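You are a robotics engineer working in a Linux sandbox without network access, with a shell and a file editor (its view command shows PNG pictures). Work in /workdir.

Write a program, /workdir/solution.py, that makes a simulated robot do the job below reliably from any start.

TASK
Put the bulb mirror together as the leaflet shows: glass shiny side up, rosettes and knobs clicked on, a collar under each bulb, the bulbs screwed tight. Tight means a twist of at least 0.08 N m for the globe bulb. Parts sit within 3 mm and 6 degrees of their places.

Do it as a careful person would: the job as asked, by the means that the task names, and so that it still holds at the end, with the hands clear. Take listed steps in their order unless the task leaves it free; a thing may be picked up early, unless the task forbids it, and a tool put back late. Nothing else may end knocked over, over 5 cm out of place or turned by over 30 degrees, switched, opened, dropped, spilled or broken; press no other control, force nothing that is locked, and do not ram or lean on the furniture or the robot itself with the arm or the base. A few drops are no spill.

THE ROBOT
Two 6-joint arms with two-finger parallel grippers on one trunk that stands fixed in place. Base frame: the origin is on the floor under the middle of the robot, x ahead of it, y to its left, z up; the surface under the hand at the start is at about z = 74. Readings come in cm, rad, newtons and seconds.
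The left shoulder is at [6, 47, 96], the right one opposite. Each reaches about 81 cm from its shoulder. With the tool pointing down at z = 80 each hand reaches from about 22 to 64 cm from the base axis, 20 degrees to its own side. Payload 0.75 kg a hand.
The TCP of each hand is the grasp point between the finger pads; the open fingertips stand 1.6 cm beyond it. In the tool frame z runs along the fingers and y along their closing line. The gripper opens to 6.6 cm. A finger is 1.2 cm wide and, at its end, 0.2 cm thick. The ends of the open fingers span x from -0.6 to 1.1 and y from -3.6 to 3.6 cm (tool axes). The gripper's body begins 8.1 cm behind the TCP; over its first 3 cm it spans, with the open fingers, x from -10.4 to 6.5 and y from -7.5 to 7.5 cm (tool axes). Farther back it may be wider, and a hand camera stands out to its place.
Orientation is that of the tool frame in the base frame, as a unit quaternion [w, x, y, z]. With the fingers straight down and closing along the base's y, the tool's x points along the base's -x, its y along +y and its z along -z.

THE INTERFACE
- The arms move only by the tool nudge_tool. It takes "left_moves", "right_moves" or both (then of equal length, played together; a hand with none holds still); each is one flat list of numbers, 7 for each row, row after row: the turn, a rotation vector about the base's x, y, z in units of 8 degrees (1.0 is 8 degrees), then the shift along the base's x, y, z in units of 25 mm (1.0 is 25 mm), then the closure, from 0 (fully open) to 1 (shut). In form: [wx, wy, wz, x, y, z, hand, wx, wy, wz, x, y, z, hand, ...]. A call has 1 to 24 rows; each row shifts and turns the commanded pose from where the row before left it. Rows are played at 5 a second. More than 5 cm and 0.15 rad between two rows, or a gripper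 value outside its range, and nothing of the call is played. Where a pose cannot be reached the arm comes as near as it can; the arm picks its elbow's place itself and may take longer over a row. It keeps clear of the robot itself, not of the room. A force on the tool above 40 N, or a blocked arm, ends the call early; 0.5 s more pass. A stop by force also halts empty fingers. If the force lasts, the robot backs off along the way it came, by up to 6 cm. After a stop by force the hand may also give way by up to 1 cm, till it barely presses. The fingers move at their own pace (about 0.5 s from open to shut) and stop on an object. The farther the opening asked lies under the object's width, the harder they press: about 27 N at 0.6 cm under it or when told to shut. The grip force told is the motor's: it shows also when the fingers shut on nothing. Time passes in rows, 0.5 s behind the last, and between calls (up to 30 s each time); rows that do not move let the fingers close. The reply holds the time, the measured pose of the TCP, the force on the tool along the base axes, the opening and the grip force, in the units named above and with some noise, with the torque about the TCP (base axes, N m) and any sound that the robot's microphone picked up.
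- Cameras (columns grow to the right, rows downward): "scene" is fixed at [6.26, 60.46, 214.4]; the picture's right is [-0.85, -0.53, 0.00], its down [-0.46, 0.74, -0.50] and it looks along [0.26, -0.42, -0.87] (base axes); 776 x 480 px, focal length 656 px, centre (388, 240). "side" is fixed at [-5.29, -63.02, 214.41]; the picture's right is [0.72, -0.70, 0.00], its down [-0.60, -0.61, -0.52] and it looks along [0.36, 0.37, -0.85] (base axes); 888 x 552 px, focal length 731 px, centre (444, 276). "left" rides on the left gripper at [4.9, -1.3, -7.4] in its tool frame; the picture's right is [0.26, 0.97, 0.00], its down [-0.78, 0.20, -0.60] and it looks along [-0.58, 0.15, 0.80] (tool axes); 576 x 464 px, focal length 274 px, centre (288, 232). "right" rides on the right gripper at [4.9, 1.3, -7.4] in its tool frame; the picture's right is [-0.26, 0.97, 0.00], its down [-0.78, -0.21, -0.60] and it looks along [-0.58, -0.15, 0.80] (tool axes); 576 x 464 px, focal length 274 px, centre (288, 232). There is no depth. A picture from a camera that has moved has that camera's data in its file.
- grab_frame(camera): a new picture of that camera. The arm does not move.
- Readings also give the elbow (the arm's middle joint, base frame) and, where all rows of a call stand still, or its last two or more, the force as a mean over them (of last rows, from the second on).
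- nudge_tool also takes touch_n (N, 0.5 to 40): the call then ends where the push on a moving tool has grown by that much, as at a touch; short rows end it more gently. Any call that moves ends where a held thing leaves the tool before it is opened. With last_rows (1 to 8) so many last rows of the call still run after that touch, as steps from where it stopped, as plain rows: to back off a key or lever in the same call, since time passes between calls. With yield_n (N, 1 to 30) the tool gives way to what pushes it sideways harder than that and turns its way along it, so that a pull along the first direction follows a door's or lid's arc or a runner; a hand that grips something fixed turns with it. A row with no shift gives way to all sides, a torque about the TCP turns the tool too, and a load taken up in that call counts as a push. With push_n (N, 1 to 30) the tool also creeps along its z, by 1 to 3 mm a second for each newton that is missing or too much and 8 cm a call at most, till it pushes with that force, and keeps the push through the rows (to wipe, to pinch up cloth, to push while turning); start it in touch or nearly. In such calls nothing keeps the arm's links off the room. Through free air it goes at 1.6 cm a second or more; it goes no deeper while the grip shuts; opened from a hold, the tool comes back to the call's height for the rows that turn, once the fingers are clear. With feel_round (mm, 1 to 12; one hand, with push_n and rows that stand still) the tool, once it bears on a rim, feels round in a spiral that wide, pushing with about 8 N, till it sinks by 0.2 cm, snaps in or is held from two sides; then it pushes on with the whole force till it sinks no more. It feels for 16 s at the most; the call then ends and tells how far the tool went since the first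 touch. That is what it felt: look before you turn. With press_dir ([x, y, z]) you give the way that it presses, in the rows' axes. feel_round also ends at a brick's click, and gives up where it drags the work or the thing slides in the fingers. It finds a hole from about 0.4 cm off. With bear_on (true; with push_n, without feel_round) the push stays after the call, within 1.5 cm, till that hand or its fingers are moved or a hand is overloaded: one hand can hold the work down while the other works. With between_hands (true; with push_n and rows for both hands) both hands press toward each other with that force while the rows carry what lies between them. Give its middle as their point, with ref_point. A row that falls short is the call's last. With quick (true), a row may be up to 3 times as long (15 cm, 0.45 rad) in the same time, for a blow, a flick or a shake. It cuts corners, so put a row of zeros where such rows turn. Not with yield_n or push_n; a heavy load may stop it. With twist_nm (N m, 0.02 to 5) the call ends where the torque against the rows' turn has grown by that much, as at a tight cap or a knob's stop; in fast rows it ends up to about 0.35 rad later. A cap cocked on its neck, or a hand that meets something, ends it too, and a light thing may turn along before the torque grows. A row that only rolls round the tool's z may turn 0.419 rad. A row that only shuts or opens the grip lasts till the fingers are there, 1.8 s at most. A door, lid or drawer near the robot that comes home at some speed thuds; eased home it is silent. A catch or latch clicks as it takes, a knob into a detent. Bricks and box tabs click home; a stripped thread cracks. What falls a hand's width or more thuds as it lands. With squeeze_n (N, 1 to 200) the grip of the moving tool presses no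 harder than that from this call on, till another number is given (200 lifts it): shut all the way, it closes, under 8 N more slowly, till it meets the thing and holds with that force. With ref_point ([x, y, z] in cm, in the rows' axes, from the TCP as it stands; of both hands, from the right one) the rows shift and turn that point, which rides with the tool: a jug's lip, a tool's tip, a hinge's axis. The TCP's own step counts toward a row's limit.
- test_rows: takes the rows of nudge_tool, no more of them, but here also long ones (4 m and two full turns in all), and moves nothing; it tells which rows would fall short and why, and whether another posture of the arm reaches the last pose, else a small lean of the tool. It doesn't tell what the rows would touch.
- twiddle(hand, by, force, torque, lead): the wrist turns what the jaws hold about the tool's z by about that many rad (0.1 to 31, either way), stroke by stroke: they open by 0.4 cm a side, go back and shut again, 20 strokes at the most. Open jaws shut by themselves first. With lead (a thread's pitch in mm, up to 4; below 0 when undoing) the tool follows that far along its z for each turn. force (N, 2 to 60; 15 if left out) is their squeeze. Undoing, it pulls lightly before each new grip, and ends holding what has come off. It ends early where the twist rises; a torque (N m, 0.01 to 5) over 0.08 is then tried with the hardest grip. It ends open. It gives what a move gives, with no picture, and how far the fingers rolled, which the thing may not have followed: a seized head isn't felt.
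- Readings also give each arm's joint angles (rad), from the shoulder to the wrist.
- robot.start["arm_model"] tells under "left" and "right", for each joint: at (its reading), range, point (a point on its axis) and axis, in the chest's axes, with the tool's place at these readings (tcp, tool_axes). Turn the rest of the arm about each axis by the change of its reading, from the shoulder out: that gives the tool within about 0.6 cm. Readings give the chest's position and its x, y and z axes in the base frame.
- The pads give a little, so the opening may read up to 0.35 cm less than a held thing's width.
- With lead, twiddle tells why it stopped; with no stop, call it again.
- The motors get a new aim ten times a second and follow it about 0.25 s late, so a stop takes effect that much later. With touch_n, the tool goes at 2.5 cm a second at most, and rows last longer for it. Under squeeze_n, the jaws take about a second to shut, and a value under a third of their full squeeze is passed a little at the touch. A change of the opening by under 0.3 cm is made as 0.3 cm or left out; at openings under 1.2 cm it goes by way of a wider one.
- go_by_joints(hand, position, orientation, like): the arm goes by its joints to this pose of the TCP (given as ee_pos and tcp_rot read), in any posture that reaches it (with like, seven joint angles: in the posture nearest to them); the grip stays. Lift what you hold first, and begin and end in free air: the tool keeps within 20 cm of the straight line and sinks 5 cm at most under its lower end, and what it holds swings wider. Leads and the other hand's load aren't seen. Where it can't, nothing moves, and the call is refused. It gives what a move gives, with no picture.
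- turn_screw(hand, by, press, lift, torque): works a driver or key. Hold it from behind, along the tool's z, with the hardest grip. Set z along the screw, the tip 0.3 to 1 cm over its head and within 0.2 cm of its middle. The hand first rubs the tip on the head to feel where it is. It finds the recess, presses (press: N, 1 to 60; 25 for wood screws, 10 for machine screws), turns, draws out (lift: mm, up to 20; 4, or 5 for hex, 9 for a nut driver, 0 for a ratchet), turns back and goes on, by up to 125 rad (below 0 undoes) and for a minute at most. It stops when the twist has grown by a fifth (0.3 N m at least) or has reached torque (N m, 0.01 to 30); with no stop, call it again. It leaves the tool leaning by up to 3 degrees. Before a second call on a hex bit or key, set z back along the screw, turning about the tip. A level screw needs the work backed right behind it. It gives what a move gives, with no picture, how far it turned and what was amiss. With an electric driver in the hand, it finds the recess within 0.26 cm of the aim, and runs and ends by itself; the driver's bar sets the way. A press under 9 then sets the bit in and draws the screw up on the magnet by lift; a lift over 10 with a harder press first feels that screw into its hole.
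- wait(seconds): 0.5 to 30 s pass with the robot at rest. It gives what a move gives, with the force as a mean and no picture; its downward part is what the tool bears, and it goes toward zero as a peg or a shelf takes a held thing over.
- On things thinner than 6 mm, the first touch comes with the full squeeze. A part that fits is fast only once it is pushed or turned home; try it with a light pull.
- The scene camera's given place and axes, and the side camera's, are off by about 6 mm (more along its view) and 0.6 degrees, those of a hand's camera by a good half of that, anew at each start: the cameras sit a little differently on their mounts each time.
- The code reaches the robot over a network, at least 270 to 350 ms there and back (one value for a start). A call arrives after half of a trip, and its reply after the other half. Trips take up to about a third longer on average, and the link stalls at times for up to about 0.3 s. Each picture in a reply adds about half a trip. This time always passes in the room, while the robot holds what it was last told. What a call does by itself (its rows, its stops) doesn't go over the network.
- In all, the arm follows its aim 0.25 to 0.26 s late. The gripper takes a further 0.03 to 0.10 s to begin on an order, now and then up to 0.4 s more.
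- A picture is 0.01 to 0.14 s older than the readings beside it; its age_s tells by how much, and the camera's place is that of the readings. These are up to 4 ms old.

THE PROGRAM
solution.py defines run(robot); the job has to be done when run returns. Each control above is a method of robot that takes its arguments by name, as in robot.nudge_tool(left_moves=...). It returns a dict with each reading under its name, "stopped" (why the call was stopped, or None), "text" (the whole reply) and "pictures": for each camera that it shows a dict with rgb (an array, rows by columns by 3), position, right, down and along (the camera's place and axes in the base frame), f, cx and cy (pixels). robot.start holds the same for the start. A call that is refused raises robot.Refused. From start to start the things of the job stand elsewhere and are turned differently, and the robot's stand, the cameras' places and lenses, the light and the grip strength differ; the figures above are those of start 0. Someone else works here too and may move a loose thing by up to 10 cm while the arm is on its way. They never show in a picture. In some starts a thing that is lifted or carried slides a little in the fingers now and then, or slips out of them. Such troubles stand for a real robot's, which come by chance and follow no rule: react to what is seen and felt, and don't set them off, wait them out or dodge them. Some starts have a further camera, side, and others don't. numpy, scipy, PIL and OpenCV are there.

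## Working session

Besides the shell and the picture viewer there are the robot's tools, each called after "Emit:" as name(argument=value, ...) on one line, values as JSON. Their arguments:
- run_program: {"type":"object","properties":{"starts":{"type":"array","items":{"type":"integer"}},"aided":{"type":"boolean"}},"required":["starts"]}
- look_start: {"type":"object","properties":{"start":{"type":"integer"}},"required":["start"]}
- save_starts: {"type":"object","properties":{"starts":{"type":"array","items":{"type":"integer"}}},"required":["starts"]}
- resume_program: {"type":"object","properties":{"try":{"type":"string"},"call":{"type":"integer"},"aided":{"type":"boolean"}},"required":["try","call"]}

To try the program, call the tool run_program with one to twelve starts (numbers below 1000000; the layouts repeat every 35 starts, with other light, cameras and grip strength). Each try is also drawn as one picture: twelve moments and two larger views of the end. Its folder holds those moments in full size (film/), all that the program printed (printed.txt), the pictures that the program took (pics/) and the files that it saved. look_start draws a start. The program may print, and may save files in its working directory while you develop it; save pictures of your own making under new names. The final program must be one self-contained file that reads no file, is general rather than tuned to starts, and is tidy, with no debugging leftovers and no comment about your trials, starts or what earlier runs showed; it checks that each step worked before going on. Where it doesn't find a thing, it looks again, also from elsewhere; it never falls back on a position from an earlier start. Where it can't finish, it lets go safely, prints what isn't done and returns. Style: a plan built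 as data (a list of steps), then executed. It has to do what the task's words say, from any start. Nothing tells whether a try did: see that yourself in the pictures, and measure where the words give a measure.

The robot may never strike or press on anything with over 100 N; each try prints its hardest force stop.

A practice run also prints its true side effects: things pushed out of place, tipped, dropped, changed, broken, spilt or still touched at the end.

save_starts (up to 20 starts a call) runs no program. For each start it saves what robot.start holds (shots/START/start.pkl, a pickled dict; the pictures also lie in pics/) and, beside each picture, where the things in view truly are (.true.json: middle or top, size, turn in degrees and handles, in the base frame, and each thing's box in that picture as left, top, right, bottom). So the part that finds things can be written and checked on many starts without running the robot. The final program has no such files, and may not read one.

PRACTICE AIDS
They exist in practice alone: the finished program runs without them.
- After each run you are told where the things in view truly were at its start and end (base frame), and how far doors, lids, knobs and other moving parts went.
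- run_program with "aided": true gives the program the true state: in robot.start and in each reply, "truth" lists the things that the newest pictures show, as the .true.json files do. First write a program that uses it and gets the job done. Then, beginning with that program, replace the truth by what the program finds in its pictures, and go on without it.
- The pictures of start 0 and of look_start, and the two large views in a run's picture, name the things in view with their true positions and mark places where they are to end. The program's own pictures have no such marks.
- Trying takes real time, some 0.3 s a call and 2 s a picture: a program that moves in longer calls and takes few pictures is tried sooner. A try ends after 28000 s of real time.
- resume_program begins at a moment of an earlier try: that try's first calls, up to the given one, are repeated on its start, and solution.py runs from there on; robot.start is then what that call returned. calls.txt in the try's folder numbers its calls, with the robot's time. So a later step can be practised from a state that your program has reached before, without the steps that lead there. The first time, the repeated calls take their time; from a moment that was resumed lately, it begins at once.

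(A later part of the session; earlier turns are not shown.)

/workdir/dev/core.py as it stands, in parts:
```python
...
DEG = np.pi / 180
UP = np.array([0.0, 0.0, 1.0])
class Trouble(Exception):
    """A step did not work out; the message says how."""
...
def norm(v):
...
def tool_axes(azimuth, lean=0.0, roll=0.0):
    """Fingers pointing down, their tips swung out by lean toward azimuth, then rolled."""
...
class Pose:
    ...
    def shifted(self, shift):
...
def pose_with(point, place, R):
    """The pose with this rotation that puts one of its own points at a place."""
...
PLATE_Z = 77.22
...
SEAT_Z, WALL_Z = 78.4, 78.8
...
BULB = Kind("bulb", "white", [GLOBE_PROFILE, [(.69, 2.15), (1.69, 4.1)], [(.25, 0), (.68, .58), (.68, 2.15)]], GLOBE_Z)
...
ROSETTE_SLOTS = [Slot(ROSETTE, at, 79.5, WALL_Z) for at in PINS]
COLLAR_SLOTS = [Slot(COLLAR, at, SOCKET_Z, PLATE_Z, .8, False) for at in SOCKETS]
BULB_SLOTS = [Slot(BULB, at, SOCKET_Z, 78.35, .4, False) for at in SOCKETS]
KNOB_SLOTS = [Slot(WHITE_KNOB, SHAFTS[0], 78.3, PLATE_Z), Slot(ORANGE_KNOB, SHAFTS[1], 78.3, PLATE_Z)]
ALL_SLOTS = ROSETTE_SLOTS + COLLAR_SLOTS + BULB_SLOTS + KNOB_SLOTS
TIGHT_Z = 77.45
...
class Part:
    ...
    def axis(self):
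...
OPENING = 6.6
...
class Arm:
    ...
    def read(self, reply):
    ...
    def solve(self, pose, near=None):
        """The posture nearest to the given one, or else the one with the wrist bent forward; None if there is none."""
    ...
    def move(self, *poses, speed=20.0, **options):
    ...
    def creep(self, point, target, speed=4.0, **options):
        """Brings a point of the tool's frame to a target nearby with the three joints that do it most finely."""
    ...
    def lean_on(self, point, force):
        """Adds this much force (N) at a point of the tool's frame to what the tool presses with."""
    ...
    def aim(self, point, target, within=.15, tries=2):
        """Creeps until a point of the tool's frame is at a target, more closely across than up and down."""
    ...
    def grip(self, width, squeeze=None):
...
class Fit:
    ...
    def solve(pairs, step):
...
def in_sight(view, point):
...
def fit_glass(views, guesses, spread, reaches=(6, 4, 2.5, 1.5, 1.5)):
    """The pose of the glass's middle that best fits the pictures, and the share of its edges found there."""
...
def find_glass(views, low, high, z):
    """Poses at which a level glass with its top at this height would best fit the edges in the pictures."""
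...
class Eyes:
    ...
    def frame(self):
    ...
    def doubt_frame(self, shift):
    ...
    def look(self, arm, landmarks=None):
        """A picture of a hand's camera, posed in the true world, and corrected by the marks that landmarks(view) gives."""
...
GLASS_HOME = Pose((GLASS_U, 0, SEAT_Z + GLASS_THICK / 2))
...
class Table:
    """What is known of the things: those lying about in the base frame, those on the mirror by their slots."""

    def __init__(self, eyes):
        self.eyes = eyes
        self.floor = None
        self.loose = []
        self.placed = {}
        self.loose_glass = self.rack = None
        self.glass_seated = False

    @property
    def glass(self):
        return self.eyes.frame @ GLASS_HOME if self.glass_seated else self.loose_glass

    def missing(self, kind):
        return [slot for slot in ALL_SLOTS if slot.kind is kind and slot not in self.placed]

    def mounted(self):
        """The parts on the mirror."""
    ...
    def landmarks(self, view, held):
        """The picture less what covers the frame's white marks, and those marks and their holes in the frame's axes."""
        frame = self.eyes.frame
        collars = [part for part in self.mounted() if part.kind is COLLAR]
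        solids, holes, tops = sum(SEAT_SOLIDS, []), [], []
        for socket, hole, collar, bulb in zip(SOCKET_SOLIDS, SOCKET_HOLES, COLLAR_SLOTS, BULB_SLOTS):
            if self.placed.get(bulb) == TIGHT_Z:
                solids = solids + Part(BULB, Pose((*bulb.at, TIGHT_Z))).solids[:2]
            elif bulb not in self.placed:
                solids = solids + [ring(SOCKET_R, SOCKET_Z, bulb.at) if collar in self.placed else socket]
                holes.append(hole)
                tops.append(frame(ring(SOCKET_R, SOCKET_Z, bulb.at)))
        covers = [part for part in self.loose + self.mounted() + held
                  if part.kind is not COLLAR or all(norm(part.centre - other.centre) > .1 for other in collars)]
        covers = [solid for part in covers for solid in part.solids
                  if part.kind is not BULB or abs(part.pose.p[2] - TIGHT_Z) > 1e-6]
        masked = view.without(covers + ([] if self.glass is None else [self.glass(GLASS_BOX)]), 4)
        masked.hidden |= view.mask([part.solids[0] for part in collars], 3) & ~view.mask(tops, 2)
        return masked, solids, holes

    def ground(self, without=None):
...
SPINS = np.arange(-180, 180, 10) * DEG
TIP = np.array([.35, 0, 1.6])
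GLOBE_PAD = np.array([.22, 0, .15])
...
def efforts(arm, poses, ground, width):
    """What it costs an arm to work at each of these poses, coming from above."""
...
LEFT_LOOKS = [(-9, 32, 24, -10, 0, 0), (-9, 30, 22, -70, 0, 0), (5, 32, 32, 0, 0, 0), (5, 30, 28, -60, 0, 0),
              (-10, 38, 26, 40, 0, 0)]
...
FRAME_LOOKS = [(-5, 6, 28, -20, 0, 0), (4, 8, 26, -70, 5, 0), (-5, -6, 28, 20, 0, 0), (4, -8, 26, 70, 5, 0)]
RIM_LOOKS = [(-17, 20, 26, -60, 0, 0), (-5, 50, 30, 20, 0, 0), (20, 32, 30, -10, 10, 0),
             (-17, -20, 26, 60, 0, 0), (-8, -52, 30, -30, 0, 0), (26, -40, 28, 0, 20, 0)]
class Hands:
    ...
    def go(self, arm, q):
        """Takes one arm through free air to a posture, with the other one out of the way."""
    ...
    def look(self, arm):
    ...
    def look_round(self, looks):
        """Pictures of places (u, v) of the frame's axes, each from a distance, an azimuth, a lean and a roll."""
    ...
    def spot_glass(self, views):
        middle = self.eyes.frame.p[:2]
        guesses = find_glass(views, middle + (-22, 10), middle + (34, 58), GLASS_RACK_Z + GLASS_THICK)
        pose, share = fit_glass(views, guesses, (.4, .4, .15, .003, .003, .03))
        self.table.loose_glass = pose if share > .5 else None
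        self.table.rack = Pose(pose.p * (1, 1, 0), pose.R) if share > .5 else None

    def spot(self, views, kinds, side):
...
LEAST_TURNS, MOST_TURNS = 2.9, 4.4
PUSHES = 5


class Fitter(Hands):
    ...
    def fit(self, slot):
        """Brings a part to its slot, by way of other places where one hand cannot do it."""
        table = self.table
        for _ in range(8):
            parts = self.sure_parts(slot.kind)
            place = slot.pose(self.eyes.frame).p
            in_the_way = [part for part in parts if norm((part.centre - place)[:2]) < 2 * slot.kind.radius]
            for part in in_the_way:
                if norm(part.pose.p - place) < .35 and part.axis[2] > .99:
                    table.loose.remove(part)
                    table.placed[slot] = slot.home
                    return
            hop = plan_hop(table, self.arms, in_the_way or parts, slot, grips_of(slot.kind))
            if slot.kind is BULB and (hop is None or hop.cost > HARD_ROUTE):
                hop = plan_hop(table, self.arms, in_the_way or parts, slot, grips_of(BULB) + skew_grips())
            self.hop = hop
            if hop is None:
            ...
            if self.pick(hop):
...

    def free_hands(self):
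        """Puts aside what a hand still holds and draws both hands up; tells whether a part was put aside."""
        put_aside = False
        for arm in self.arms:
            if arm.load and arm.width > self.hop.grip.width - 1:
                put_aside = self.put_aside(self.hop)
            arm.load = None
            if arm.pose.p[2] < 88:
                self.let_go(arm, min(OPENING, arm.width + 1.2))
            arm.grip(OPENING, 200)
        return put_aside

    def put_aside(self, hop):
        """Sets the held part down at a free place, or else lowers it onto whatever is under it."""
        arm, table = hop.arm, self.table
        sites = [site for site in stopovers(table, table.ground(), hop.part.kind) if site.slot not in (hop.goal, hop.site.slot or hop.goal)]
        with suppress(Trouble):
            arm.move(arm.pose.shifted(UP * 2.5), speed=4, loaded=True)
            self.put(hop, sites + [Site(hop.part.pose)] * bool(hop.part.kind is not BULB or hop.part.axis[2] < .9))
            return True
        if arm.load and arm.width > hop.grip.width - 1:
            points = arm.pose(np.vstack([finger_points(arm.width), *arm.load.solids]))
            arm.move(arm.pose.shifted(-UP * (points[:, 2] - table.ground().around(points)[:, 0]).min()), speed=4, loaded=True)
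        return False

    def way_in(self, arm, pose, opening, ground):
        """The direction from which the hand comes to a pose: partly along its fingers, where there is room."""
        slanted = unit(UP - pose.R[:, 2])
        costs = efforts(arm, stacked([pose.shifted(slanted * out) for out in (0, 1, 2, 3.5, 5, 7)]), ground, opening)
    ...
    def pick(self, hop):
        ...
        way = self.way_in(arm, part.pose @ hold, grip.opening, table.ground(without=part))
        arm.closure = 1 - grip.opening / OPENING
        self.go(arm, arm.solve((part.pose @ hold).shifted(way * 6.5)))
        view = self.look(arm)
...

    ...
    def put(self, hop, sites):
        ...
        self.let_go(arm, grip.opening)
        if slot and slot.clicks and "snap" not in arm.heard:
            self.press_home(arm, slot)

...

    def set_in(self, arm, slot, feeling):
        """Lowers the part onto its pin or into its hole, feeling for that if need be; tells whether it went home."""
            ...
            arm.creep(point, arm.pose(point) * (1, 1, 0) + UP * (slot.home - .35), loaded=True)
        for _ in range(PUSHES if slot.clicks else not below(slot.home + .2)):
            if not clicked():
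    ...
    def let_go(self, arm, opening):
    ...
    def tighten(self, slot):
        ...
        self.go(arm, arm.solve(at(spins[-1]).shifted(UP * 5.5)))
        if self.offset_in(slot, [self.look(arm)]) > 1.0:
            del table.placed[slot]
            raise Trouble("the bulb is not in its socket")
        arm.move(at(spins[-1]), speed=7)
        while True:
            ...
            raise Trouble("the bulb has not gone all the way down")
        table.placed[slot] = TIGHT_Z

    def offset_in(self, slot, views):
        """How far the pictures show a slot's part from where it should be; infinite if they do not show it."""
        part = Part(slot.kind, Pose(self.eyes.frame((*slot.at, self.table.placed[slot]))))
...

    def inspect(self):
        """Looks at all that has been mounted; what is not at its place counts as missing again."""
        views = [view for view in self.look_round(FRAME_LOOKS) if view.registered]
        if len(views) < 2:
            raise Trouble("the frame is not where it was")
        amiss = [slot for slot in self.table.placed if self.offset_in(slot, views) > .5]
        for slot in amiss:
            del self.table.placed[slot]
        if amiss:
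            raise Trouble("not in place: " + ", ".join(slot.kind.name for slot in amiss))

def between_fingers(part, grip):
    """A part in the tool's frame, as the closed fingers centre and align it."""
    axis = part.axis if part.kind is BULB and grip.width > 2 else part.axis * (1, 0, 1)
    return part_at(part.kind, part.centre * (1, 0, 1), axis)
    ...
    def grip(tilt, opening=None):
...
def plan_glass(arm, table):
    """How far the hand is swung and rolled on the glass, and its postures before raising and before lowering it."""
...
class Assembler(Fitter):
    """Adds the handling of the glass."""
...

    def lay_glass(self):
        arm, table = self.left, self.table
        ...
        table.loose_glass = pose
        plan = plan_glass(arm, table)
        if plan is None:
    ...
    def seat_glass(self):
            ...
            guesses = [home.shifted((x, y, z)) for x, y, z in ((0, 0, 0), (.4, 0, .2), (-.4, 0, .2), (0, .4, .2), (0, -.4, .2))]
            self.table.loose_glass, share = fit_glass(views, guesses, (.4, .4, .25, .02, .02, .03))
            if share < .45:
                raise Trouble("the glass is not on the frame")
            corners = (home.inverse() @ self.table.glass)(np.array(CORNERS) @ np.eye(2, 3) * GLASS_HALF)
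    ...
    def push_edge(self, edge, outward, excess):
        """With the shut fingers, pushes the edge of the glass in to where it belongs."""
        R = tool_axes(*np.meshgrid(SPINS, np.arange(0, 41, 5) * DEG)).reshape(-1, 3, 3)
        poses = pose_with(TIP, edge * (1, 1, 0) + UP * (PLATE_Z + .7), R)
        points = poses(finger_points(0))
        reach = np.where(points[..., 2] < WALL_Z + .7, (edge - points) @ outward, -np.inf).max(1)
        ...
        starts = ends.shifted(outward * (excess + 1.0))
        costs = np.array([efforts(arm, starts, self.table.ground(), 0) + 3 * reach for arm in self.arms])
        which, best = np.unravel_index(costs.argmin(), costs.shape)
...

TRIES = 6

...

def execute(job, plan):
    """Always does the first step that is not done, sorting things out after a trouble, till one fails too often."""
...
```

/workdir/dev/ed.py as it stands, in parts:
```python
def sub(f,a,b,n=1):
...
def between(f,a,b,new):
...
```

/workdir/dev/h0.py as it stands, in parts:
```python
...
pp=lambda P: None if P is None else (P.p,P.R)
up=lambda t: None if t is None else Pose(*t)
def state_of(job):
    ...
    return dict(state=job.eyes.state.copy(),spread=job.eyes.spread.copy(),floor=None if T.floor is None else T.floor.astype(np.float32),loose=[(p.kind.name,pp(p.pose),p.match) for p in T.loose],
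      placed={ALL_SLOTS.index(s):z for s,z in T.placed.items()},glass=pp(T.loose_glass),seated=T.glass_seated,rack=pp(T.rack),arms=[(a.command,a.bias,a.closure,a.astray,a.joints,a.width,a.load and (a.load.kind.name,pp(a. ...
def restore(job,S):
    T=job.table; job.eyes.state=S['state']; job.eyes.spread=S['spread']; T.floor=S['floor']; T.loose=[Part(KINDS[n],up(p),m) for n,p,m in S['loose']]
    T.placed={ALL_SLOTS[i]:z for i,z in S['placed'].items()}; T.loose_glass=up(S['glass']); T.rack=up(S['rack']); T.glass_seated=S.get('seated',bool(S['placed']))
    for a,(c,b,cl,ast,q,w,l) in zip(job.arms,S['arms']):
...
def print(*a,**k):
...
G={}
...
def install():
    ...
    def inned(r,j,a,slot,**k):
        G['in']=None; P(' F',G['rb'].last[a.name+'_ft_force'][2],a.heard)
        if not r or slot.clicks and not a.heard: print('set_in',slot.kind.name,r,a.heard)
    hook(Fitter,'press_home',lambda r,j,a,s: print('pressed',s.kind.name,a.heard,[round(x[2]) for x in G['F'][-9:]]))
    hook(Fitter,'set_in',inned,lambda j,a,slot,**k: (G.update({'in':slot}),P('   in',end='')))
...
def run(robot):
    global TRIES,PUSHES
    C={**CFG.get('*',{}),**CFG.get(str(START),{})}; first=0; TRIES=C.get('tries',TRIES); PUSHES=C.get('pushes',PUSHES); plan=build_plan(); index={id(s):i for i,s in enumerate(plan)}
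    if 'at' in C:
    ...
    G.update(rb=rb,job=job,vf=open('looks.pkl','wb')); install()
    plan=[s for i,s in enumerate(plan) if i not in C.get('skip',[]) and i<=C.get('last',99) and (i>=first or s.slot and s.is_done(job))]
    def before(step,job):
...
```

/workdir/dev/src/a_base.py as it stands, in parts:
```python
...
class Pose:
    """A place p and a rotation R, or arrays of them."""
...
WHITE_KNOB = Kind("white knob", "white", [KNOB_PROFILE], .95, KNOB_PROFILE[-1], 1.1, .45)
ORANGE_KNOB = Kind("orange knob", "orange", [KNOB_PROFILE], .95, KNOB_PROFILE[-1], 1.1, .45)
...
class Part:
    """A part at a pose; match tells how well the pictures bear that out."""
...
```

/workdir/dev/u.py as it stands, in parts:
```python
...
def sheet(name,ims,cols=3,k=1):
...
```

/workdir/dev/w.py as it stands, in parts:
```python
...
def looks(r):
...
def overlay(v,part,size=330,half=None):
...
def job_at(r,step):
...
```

Emit:
run_program(starts=[38,64,73,99], aided=true)

```text
start 38: the program ran to its end; ended at 260 s after 142 calls; force stops 0; side effects: none; picture: runs/029_start38/film.png
truly, at the start (base frame, cm): bulb mirror frame middle [47.6, 8.6, 76.8], turned -91.0 degrees; square looking glass middle [56.9, 41.7, 76.8], turned -90.0 degrees; bulb collar middle [45.8, -15.9, 75.9], turned -90.0 degrees; bulb collar middle [45.8, -22.5, 75.9], turned -90.0 degrees; bulb collar middle [45.8, -29.1, 75.9], turned -90.0 degrees; bulb collar middle [35.2, -14.0, 75.9], turned 41.0 degrees; bulb collar middle [38.8, -22.5, 75.9], turned -90.0 degrees; bulb collar middle [33.7, -32.0, 75.6], turned 130.0 degrees; globe bulb middle [61.8, -15.9, 78.6], turned -90.0 degrees; globe bulb middle [72.1, -12.9, 75.7], turned -22.0 degrees; globe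 bulb middle [66.4, -34.9, 75.7], turned -61.0 degrees; globe bulb middle [54.8, -15.9, 78.6], turned -90.0 degrees; globe bulb middle [51.2, -21.0, 76.5], turned 116.0 degrees; globe bulb middle [44.2, -34.4, 75.7], turned 122.0 degrees; corner rosette middle [43.8, 49.7, 75.5], turned -90.0 degrees; corner rosette middle [43.8, 44.4, 75.5], turned -90.0 degrees
truly, at the end (base frame, cm): bulb mirror frame middle [47.6, 8.6, 76.8], turned -91.0 degrees; square looking glass middle [56.9, 41.7, 76.8], turned -90.0 degrees; bulb collar middle [45.8, -15.9, 75.9], turned -90.0 degrees; bulb collar middle [45.8, -22.5, 75.9], turned -90.0 degrees; bulb collar middle [45.8, -29.1, 75.9], turned -90.0 degrees; bulb collar middle [35.2, -14.0, 75.9], turned 41.0 degrees; bulb collar middle [38.8, -22.5, 75.9], turned -90.0 degrees; bulb collar middle [33.7, -32.0, 75.6], turned 130.0 degrees; globe bulb middle [61.8, -15.9, 78.6], turned -90.0 degrees; globe bulb middle [72.1, -12.9, 75.7], turned -22.0 degrees; globe bulb middle [66.4, -34.9, 75.7], turned -61.0 degrees; globe bulb middle [54.8, -15.9, 78.6], turned -90.0 degrees; globe bulb middle [51.2, -21.0, 76.5], turned 116.0 degrees; globe bulb middle [44.2, -34.4, 75.7], turned 122.0 degrees; corner rosette middle [43.8, 49.7, 75.5], turned -90.0 degrees; corner rosette middle [43.8, 44.4, 75.5], turned -90.0 degrees
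@87 set_in white knob True 
@99 pressed white knob snap [-2, 1, 1, 5, 9, 15, 20, 1, -2]
@118 set_in orange knob True 
@130 pressed orange knob snap [-1, 1, 1, 5, 9, 14, 18, 0, -3]
@142 left [] cpu 24

start 64: the program ran to its end; ended at 277 s after 136 calls; force stops 0; side effects: none; picture: runs/029_start64/film.png
truly, at the start (base frame, cm): bulb mirror frame middle [54.9, 9.9, 76.8], turned -86.0 degrees; square looking glass middle [60.8, 41.7, 76.8], turned -91.0 degrees; bulb collar middle [52.4, -14.8, 75.9], turned 130.0 degrees; bulb collar middle [50.8, -22.5, 75.9], turned -90.0 degrees; bulb collar middle [52.7, -33.5, 75.6], turned 134.0 degrees; bulb collar middle [45.8, -13.9, 75.9], turned -99.0 degrees; bulb collar middle [41.6, -20.7, 75.9], turned -161.0 degrees; bulb collar middle [39.9, -30.1, 75.9], turned 41.0 degrees; globe bulb middle [66.8, -15.9, 78.6], turned -90.0 degrees; globe bulb middle [68.9, -35.2, 75.7], turned 4.0 degrees; globe bulb middle [77.1, -29.9, 75.7], turned -73.0 degrees; globe bulb middle [59.8, -15.9, 78.6], turned -90.0 degrees; globe bulb middle [59.8, -22.5, 78.6], turned -90.0 degrees; globe bulb middle [59.8, -29.1, 78.6], turned -90.0 degrees; corner rosette middle [47.8, 49.8, 75.5], turned -91.0 degrees; corner rosette middle [47.7, 44.5, 75.5], turned -91.0 degrees
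truly, at the end (base frame, cm): bulb mirror frame middle [54.9, 9.9, 76.8], turned -86.0 degrees; square looking glass middle [60.8, 41.7, 76.8], turned -91.0 degrees; bulb collar middle [52.4, -14.8, 75.9], turned 130.0 degrees; bulb collar middle [50.8, -22.5, 75.9], turned -90.0 degrees; bulb collar middle [52.7, -33.5, 75.6], turned 134.0 degrees; bulb collar middle [45.8, -13.9, 75.9], turned -99.0 degrees; bulb collar middle [41.6, -20.7, 75.9], turned -161.0 degrees; bulb collar middle [39.9, -30.1, 75.9], turned 41.0 degrees; globe bulb middle [66.8, -15.9, 78.6], turned -90.0 degrees; globe bulb middle [68.9, -35.2, 75.7], turned 4.0 degrees; globe bulb middle [77.1, -29.9, 75.7], turned -73.0 degrees; globe bulb middle [59.8, -15.9, 78.6], turned -90.0 degrees; globe bulb middle [59.8, -22.5, 78.6], turned -90.0 degrees; globe bulb middle [59.8, -29.1, 78.6], turned -90.0 degrees; corner rosette middle [47.8, 49.8, 75.5], turned -91.0 degrees; corner rosette middle [47.7, 44.5, 75.5], turned -91.0 degrees
@68 click on the white knob at (-12.0, 4.5): the white knob is no longer where it was
@136 left [] cpu 28

start 73: the program ran to its end; ended at 316 s after 166 calls; force stops 0; side effects: none; picture: runs/029_start73/film.png
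truly, at the start (base frame, cm): bulb mirror frame middle [47.6, 8.6, 76.8], turned -91.0 degrees; square looking glass middle [56.9, 41.7, 76.8], turned -90.0 degrees; bulb collar middle [45.8, -15.9, 75.9], turned -90.0 degrees; bulb collar middle [45.8, -22.5, 75.9], turned -90.0 degrees; bulb collar middle [45.8, -29.1, 75.9], turned -90.0 degrees; bulb collar middle [35.2, -14.0, 75.9], turned 41.0 degrees; bulb collar middle [38.8, -22.5, 75.9], turned -90.0 degrees; bulb collar middle [33.7, -32.0, 75.6], turned 130.0 degrees; globe bulb middle [61.8, -15.9, 78.6], turned -90.0 degrees; globe bulb middle [72.1, -12.9, 75.7], turned -22.0 degrees; globe bulb middle [66.4, -34.9, 75.7], turned -61.0 degrees; globe bulb middle [54.8, -15.9, 78.6], turned -90.0 degrees; globe bulb middle [51.2, -21.0, 76.5], turned 116.0 degrees; globe bulb middle [44.2, -34.4, 75.7], turned 122.0 degrees; corner rosette middle [43.8, 49.7, 75.5], turned -90.0 degrees; corner rosette middle [43.8, 44.4, 75.5], turned -90.0 degrees
truly, at the end (base frame, cm): bulb mirror frame middle [47.6, 8.6, 76.8], turned -91.0 degrees; square looking glass middle [56.9, 41.7, 76.8], turned -90.0 degrees; bulb collar middle [45.8, -15.9, 75.9], turned -90.0 degrees; bulb collar middle [45.8, -22.5, 75.9], turned -90.0 degrees; bulb collar middle [45.8, -29.1, 75.9], turned -90.0 degrees; bulb collar middle [35.2, -14.0, 75.9], turned 41.0 degrees; bulb collar middle [38.8, -22.5, 75.9], turned -90.0 degrees; bulb collar middle [33.7, -32.0, 75.6], turned 130.0 degrees; globe bulb middle [61.8, -15.9, 78.6], turned -90.0 degrees; globe bulb middle [72.1, -12.9, 75.7], turned -22.0 degrees; globe bulb middle [66.4, -34.9, 75.7], turned -61.0 degrees; globe bulb middle [54.8, -15.9, 78.6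], turned -90.0 degrees; globe bulb middle [51.2, -21.0, 76.5], turned 116.0 degrees; globe bulb middle [44.2, -34.4, 75.7], turned 122.0 degrees; corner rosette middle [43.8, 49.7, 75.5], turned -90.0 degrees; corner rosette middle [43.8, 44.4, 75.5], turned -90.0 degrees
@79 set_in white knob True 
@91 pressed white knob snap [-2, 1, 1, 5, 11, 14, 16, 0, -2]
@91 click on the orange knob at (-12.0, -4.5): no orange knob is within reach
@141 set_in orange knob True 
@154 pressed orange knob snap [1, 1, 5, 8, 12, 17, 21, 2, -2]
@166 left [] cpu 31

start 99: the program ran to its end; ended at 231 s after 130 calls; force stops 0; side effects: none; picture: runs/029_start99/film.png
truly, at the start (base frame, cm): bulb mirror frame middle [54.9, 9.9, 76.8], turned -86.0 degrees; square looking glass middle [60.8, 41.7, 76.8], turned -91.0 degrees; bulb collar middle [52.4, -14.8, 75.9], turned 130.0 degrees; bulb collar middle [50.8, -22.5, 75.9], turned -90.0 degrees; bulb collar middle [52.7, -33.5, 75.6], turned 134.0 degrees; bulb collar middle [45.8, -13.9, 75.9], turned -99.0 degrees; bulb collar middle [41.6, -20.7, 75.9], turned -161.0 degrees; bulb collar middle [39.9, -30.1, 75.9], turned 41.0 degrees; globe bulb middle [66.8, -15.9, 78.6], turned -90.0 degrees; globe bulb middle [68.9, -35.2, 75.7], turned 4.0 degrees; globe bulb middle [77.1, -29.9, 75.7], turned -73.0 degrees; globe bulb middle [59.8, -15.9, 78.6], turned -90.0 degrees; globe bulb middle [59.8, -22.5, 78.6], turned -90.0 degrees; globe bulb middle [59.8, -29.1, 78.6], turned -90.0 degrees; corner rosette middle [47.8, 49.8, 75.5], turned -91.0 degrees; corner rosette middle [47.7, 44.5, 75.5], turned -91.0 degrees
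truly, at the end (base frame, cm): bulb mirror frame middle [54.9, 9.9, 76.8], turned -86.0 degrees; square looking glass middle [60.8, 41.7, 76.8], turned -91.0 degrees; bulb collar middle [52.4, -14.8, 75.9], turned 130.0 degrees; bulb collar middle [50.8, -22.5, 75.9], turned -90.0 degrees; bulb collar middle [52.7, -33.5, 75.6], turned 134.0 degrees; bulb collar middle [45.8, -13.9, 75.9], turned -99.0 degrees; bulb collar middle [41.6, -20.7, 75.9], turned -161.0 degrees; bulb collar middle [39.9, -30.1, 75.9], turned 41.0 degrees; globe bulb middle [66.8, -15.9, 78.6], turned -90.0 degrees; globe bulb middle [68.9, -35.2, 75.7], turned 4.0 degrees; globe bulb middle [77.1, -29.9, 75.7], turned -73.0 degrees; globe bulb middle [59.8, -15.9, 78.6], turned -90.0 degrees; globe bulb middle [59.8, -22.5, 78.6], turned -90.0 degrees; globe bulb middle [59.8, -29.1, 78.6], turned -90.0 degrees; corner rosette middle [47.8, 49.8, 75.5], turned -91.0 degrees; corner rosette middle [47.7, 44.5, 75.5], turned -91.0 degrees
@79 set_in white knob True 
@92 pressed white knob snap [2, 0, 3, 8, 12, 14, 21, 2, -2]
@105 set_in orange knob True 
@118 pressed orange knob snap [2, 0, 3, 10, 11, 16, 20, 5, -1]
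@130 left [] cpu 24
```

```bash
cd /workdir; for r in 029_start64 029_start73; do sed -n '/#28/,/#30/p' runs/$r/detail.txt | grep -E "hop|search|closer|again|>>>" | cut -c1-160; done; cd dev; cat > q15.py <<'E'
from w import *
ims=[]
V=looks('29_64'); c=job_at('29_64',28).table; k=[p for p in c.loose if p.kind is WHITE_KNOB][0]
for v in V:
    if v.arm=='left' and 37<v.n<80 and in_sight(v,k.centre): im=overlay(v,k,200,9); ims.append(im)
V=looks('29_73'); k=[p for p in job_at('29_73',30).table.mounted()][0]; 
P=[p for v in V for p in v.S['loose'] if p[0]=='orange knob'][0]; k=Part(ORANGE_KNOB,Pose(*P[1]))
for v in V:
    if v.arm=='left' and 37<v.n<52 and in_sight(v,k.centre): im=overlay(v,k,200,4); ims.append(im)
sheet('a',ims,8)
E
python3 q15.py
```

```text
  hop left [43.1 33.3 75.8] m0.80 lean 0 tw 0 open 4.0 -> goal cost 0.0 @65
   m0.07>>> click on the white knob at (-12.0, 4.5): the white knob is no longer where it was
  search white knob ['[41.9 38.8 75.8] m0.87']
  hop left [41.9 38.8 75.8] m0.87 lean 0 tw 0 open 4.0 -> goal cost 0.0 @89
   m0.95   again [-0.7 -0.3  0.7] 0 
   in c[ 0.7 -0.7  8.7]  F[ 1.9 -0.5 -1.7]  it sank and bears again, or is F 2.5 snap
  hop left [42.2 48.7 75.8] m0.88 lean 0 tw 0 open 4.0 -> goal cost 0.0 @106
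   m0.88   again [-0.6  0.4  0.7] 0 
   in c[ 0.2 -1.1  9.6]  F[ 1.4 -0.5 -1. ]  it sank and bears again, or is F -2.5 snap
  hop left [39.8 40.5 75.8] m0.82 lean 0 tw 0 open 4.0 -> goal cost 0.0 @65
   m0.85   again [-0.7 -0.6  0.8] 0 
>>> set_in white knob True 
>>> pressed white knob snap [-2, 1, 1, 5, 11, 14, 16, 0, -2]
  hop None @91
>>> click on the orange knob at (-12.0, -4.5): no orange knob is within reach
  closer orange knob [35.9 46.9 75.6] t11 a-151 m0.61 -> [36.  47.  75.4] t25 a-175 m1.00
  search orange knob ['[36.  47.  75.4] t25 a-175 m1.00']
  hop left [36.  47.  75.4] t25 a-175 m1.00 lean -25 tw 0 open 4.0 -> goal cost 3.5 @126
   m0.88   again [0.3 0.2 0.2] 1 
>>> set_in orange knob True 
>>> pressed orange knob snap [1, 1, 5, 8, 12, 17, 21, 2, -2]
```

View /workdir/v/a.png

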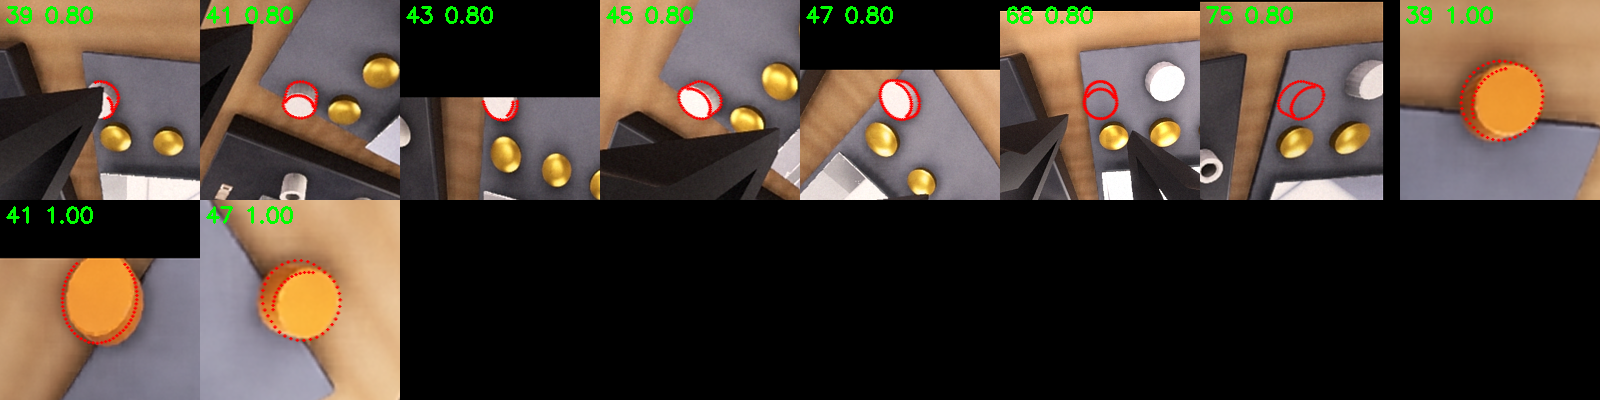

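```bash
cd /workdir/dev; cat > /tmp/e.py <<'E'
from ed import *
sub('e_table.py','''        self.placed = {}
''','''        self.placed = {}
        self.fast = set()
''')
sub('e_table.py','''    """What is known of the things: those lying about in the base frame, those on the mirror by their slots."""
''','''    """What is known of the things: those lying about in the base frame, those on the mirror by their slots.

    placed gives the height of the part in each slot; fast holds the slots whose parts have clicked or are tight.
    """
''')
sub('e_table.py','if self.placed.get(bulb) == TIGHT_Z:','if bulb in self.fast:')
sub('e_table.py','''    def missing(self, kind):''','''    def has_glass_on_frame(self):
        return self.glass is not None and norm(self.glass.p - self.eyes.frame(GLASS_HOME.p)) < 6

    def missing(self, kind):''')
sub('h_parts.py','''                if norm(part.pose.p - place) < .35 and part.axis[2] > .99:
                    table.loose.remove(part)
                    table.placed[slot] = slot.home
                    return
''','''                if norm((part.pose.p - place)[:2]) < .35 and part.pose.p[2] < slot.home + .35 and part.axis[2] > .99:
                    table.loose.remove(part)
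                    table.placed[slot] = slot.home
                    return
''')
between('h_parts.py','''        if slot and slot.clicks and "snap" not in arm.heard:''','    def set_in(','''        if slot is hop.goal and "snap" in arm.heard and slot.clicks:
            table.fast.add(slot)
        elif slot is hop.goal:
            self.confirm(slot, [self.look(arm)])

    def confirm(self, slot, views):
        """Makes sure that the pictures show a slot's part at its place; if not, it counts as missing again."""
        if self.offset_in(slot, views) > (1.0 if slot.kind is BULB else .5):
            del self.table.placed[slot]
            raise Trouble(f"the {slot.kind.name} is not at its place")

    def press_home(self, slot):
        """Presses with the shut fingers on a part that sits on its pin, till it clicks."""
        part = Part(slot.kind, slot.pose(self.eyes.frame))
        poses = pose_with(TIP, part.pose(UP * (slot.kind.height + 1)), DOWNWARD)
        arm, best = self.easiest(poses, 0)
        arm.closure = 1
        self.go(arm, arm.solve(poses[best].shifted(UP * 2.5)))
        self.look(arm)
        top = slot.pose(self.eyes.frame)(UP * slot.kind.height)
        arm.move(pose_with(TIP, top + UP * 1.0, poses[best].R), speed=5)
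        arm.aim(TIP, top + UP * .6)
        arm.heard = ""
        arm.creep(TIP, top - UP * .2, loaded=True)
        for _ in range(8):
            if "snap" not in arm.heard:
                arm.lean_on(TIP, -UP * 4)
        if "snap" in arm.heard:
            self.table.fast.add(slot)
        self.eyes.doubt_frame(.1)
        self.let_go(arm, 0)
        arm.grip(OPENING)
        if slot not in self.table.fast:
            self.confirm(slot, [self.look(arm)])
            raise Trouble(f"the {slot.kind.name} does not click")

    def easiest(self, poses, width, extra=0):
        """The arm that works best at one of these poses, and which pose that is."""
        costs = np.array([efforts(arm, poses, self.table.ground(), width) + extra for arm in self.arms])
        which, best = np.unravel_index(costs.argmin(), costs.shape)
        return self.arms[which], best

''')
sub('h_parts.py','arm, best = self.easiest(poses, 0)','arm, best = self.easiest(poses, 0, 8 * (1 + DOWNWARD[:, 2, 2]))')
sub('f_routes.py','''TIP = np.array(''','''DOWNWARD = tool_axes(*np.meshgrid(SPINS, np.arange(0, 41, 5) * DEG)).reshape(-1, 3, 3)
TIP = np.array(''')
sub('h_parts.py','range(PUSHES if slot.clicks else','range(3 if slot.clicks else')
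sub('h_parts.py','\nPUSHES = 5','')
sub('h_parts.py','''        if self.offset_in(slot, [self.look(arm)]) > 1.0:
            del table.placed[slot]
            raise Trouble("the bulb is not in its socket")
''','''        self.confirm(slot, [self.look(arm)])
''')
sub('h_parts.py','''        table.placed[slot] = TIGHT_Z

''','''        table.placed[slot] = TIGHT_Z
        table.fast.add(slot)

''')
between('h_parts.py','    def inspect(self):','\n\ndef between_fingers','''    def inspect(self):
        """Looks at the parts that lie loose in their slots; those that are not there count as missing again."""
        views = [view for view in self.look_round(FRAME_LOOKS) if view.registered]
        if len(views) < 2:
            raise Trouble("the frame is not where it was")
        for slot in set(self.table.placed) - self.table.fast:
            with suppress(Trouble):
                self.confirm(slot, views)
''')
between('i_glass.py','''        R = tool_axes(*np.meshgrid(SPINS''','''        points = poses(finger''','''        poses = pose_with(TIP, edge * (1, 1, 0) + UP * (PLATE_Z + .7), DOWNWARD)
''')
between('i_glass.py','''        costs = np.array([efforts(arm, starts''','''        arm.closure = 1
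        self.go(arm, arm.solve(starts''','''        arm, best = self.easiest(starts, 0, 3 * reach)
''')
between('i_glass.py','    def lay_glass(self):','        plan = plan_glass(','''    def free_hands(self):
        """A glass that is still held is first lowered onto what is under it."""
        arm = self.left
        if self.table.rack is not None and self.table.glass is None and arm.closure == 1 and .1 < arm.width < 1.5:
            arm.grip(0, 7)
            arm.move(arm.pose.shifted(UP * (WALL_Z + 1.5 - arm.pose(TIP)[2])), speed=3, loaded=True)
        return super().free_hands()

    def locate_glass(self):
        """Sees just where the glass lies, and looks for it on its rack and on the frame if it has gone."""
        table, views = self.table, self.look_round(LEFT_LOOKS[2:4])
        pose, share = fit_glass(views, [table.glass], (.3, .3, .05, .003, .003, .02)) if table.glass else (None, 0)
        table.loose_glass = pose if share > .5 else None
        if table.glass is None:
            self.spot_glass(views + self.look_round(LEFT_LOOKS[:2] + RIM_LOOKS[:3]))
        if table.glass is None:
            views, middle = self.look_round(FRAME_LOOKS), self.eyes.frame(GLASS_HOME.p)[:2]
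            pose, share = fit_glass(views, find_glass(views, middle - 19, middle + 19, WALL_Z + .3), (.4, .4, .4, .03, .03, .03))
            table.loose_glass = pose if share > .5 else None
        if table.glass is None:
            raise Trouble("the glass is not to be seen")

    def lay_glass(self):
        arm, table = self.left, self.table
        self.locate_glass()
        if table.has_glass_on_frame():
            return
''')
sub('i_glass.py','''            self.table.loose_glass, share = fit_glass(views, guesses, (.4, .4, .25, .02, .02, .03))
            if share < .45:
''','''            self.table.loose_glass, share = fit_glass(views, guesses + [self.table.glass], (.4, .4, .25, .02, .02, .03))
            if share < .45:
                self.table.loose_glass = None
''')
sub('g_hands.py','''        self.table.rack = Pose(pose.p * (1, 1, 0), pose.R) if share > .5 else None
''','''        if share > .5 and self.table.rack is None:
            self.table.rack = Pose(pose.p * (1, 1, 0), pose.R)
''')
between('j_plan.py','TRIES = 6','def execute(','''TRIES = 8


@dataclass(eq=False)
class Step:
    """Something to do, perhaps for a slot. done(table) tells whether it still holds; without, once is enough."""
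    name: str
    action: object
    done: object = None
    slot: Slot = None
    finished: bool = False

    def is_done(self, job):
        return self.done(job.table) if self.done else self.finished

    def carry_out(self, job):
        self.action(job, *[self.slot] * bool(self.slot))
        self.finished = True


def steps_for(slot):
    """A part is set in its place, and then made fast unless it is a collar."""
    name = f"the {slot.kind.name} at {slot.at}"
    steps = [Step(f"set {name}", Assembler.fit, lambda table: slot in table.placed, slot)]
    if slot.clicks:
        steps.append(Step(f"click on {name}", Assembler.press_home, lambda table: slot in table.fast, slot))
    if slot.kind is BULB:
        steps.append(Step(f"screw tight {name}", Assembler.tighten, lambda table: slot in table.fast, slot))
    return steps


def build_plan():
    """The leaflet's steps in order; far places come first, so that the hands never reach over a bulb."""
    return [Step("calibrate the cameras", Assembler.calibrate_cameras),
            Step("find the frame", Assembler.calibrate_arms),
            Step("map the table", Assembler.map_table),
            Step("lay the glass", Assembler.lay_glass, Table.has_glass_on_frame),
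            Step("seat the glass", Assembler.seat_glass, lambda table: table.glass_seated),
            *(step for slot in ROSETTE_SLOTS + COLLAR_SLOTS for step in steps_for(slot)),
            Step("check the collars", Assembler.inspect),
            *(step for slot in BULB_SLOTS + KNOB_SLOTS for step in steps_for(slot))]


''')
E
PYTHONPATH=. python3 /tmp/e.py; python3 - <<'E'
s=open('/workdir/dev/h0.py').read()
s=s.replace("    global TRIES,PUSHES\n","    global TRIES\n").replace(" PUSHES=C.get('pushes',PUSHES);","")
s=s.replace("lambda r,j,a,s: print('pressed',s.kind.name,a.heard,[round(x[2]) for x in G['F'][-9:]])","lambda r,j,s: P('  pressed',s.kind.name,[round(x[2]) for x in G['F'][-12:]])")
s=s.replace("if not r or slot.clicks and not a.heard:","if not r:")
s=s.replace("glass=pp(T.loose_glass),","fast=[ALL_SLOTS.index(s) for s in T.fast],glass=pp(T.loose_glass),")
s=s.replace("T.loose_glass=up(S['glass']);","T.fast={ALL_SLOTS[i] for i in S.get('fast',[])}; T.loose_glass=up(S['glass']);")
s=s.replace("(i>=first or s.slot and s.is_done(job))","(i>=first or s.done and s.is_done(job))")
open('/workdir/dev/h0.py','w').write(s)
s=open('/workdir/dev/w.py').read()
s=s.replace("T.loose_glass=up(S['glass']);","T.fast={ALL_SLOTS[i] for i in S.get('fast',[])}; T.loose_glass=up(S['glass']);")
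open('/workdir/dev/w.py','w').write(s)
E
python3 build.py; python3 lint.py core.py; python3 -c "
from core import *
for i,s in enumerate(build_plan()): print(i,s.name,end='; ')"; echo '{"*":{"tries":4}}' > cfg.json; cd ..; python3 dev/build.py h0
```

```text
undefined []
unused ['run', 'on_level']
long [1011, 1027, 1100, 1385, 1845, 1895, 2098, 2103] lines 2375
0 calibrate the cameras; 1 find the frame; 2 map the table; 3 lay the glass; 4 seat the glass; 5 set the rosette at (12.6, 10.1); 6 click on the rosette at (12.6, 10.1); 7 set the rosette at (12.6, -10.1); 8 click on the rosette at (12.6, -10.1); 9 set the rosette at (-7.6, 10.1); 10 click on the rosette at (-7.6, 10.1); 11 set the rosette at (-7.6, -10.1); 12 click on the rosette at (-7.6, -10.1); 13 set the collar at (11.0, 14.8); 14 set the collar at (11.0, -14.8); 15 set the collar at (2.5, 14.8); 16 set the collar at (2.5, -14.8); 17 set the collar at (-6.0, 14.8); 18 set the collar at (-6.0, -14.8); 19 check the collars; 20 set the bulb at (11.0, 14.8); 21 screw tight the bulb at (11.0, 14.8); 22 set the bulb at (11.0, -14.8); 23 screw tight the bulb at (11.0, -14.8); 24 set the bulb at (2.5, 14.8); 25 screw tight the bulb at (2.5, 14.8); 26 set the bulb at (2.5, -14.8); 27 screw tight the bulb at (2.5, -14.8); 28 set the bulb at (-6.0, 14.8); 29 screw tight the bulb at (-6.0, 14.8); 30 set the bulb at (-6.0, -14.8); 31 screw tight the bulb at (-6.0, -14.8); 32 set the white knob at (-12.0, 4.5); 33 click on the white knob at (-12.0, 4.5); 34 set the orange knob at (-12.0, -4.5); 35 click on the orange knob at (-12.0, -4.5); 
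```

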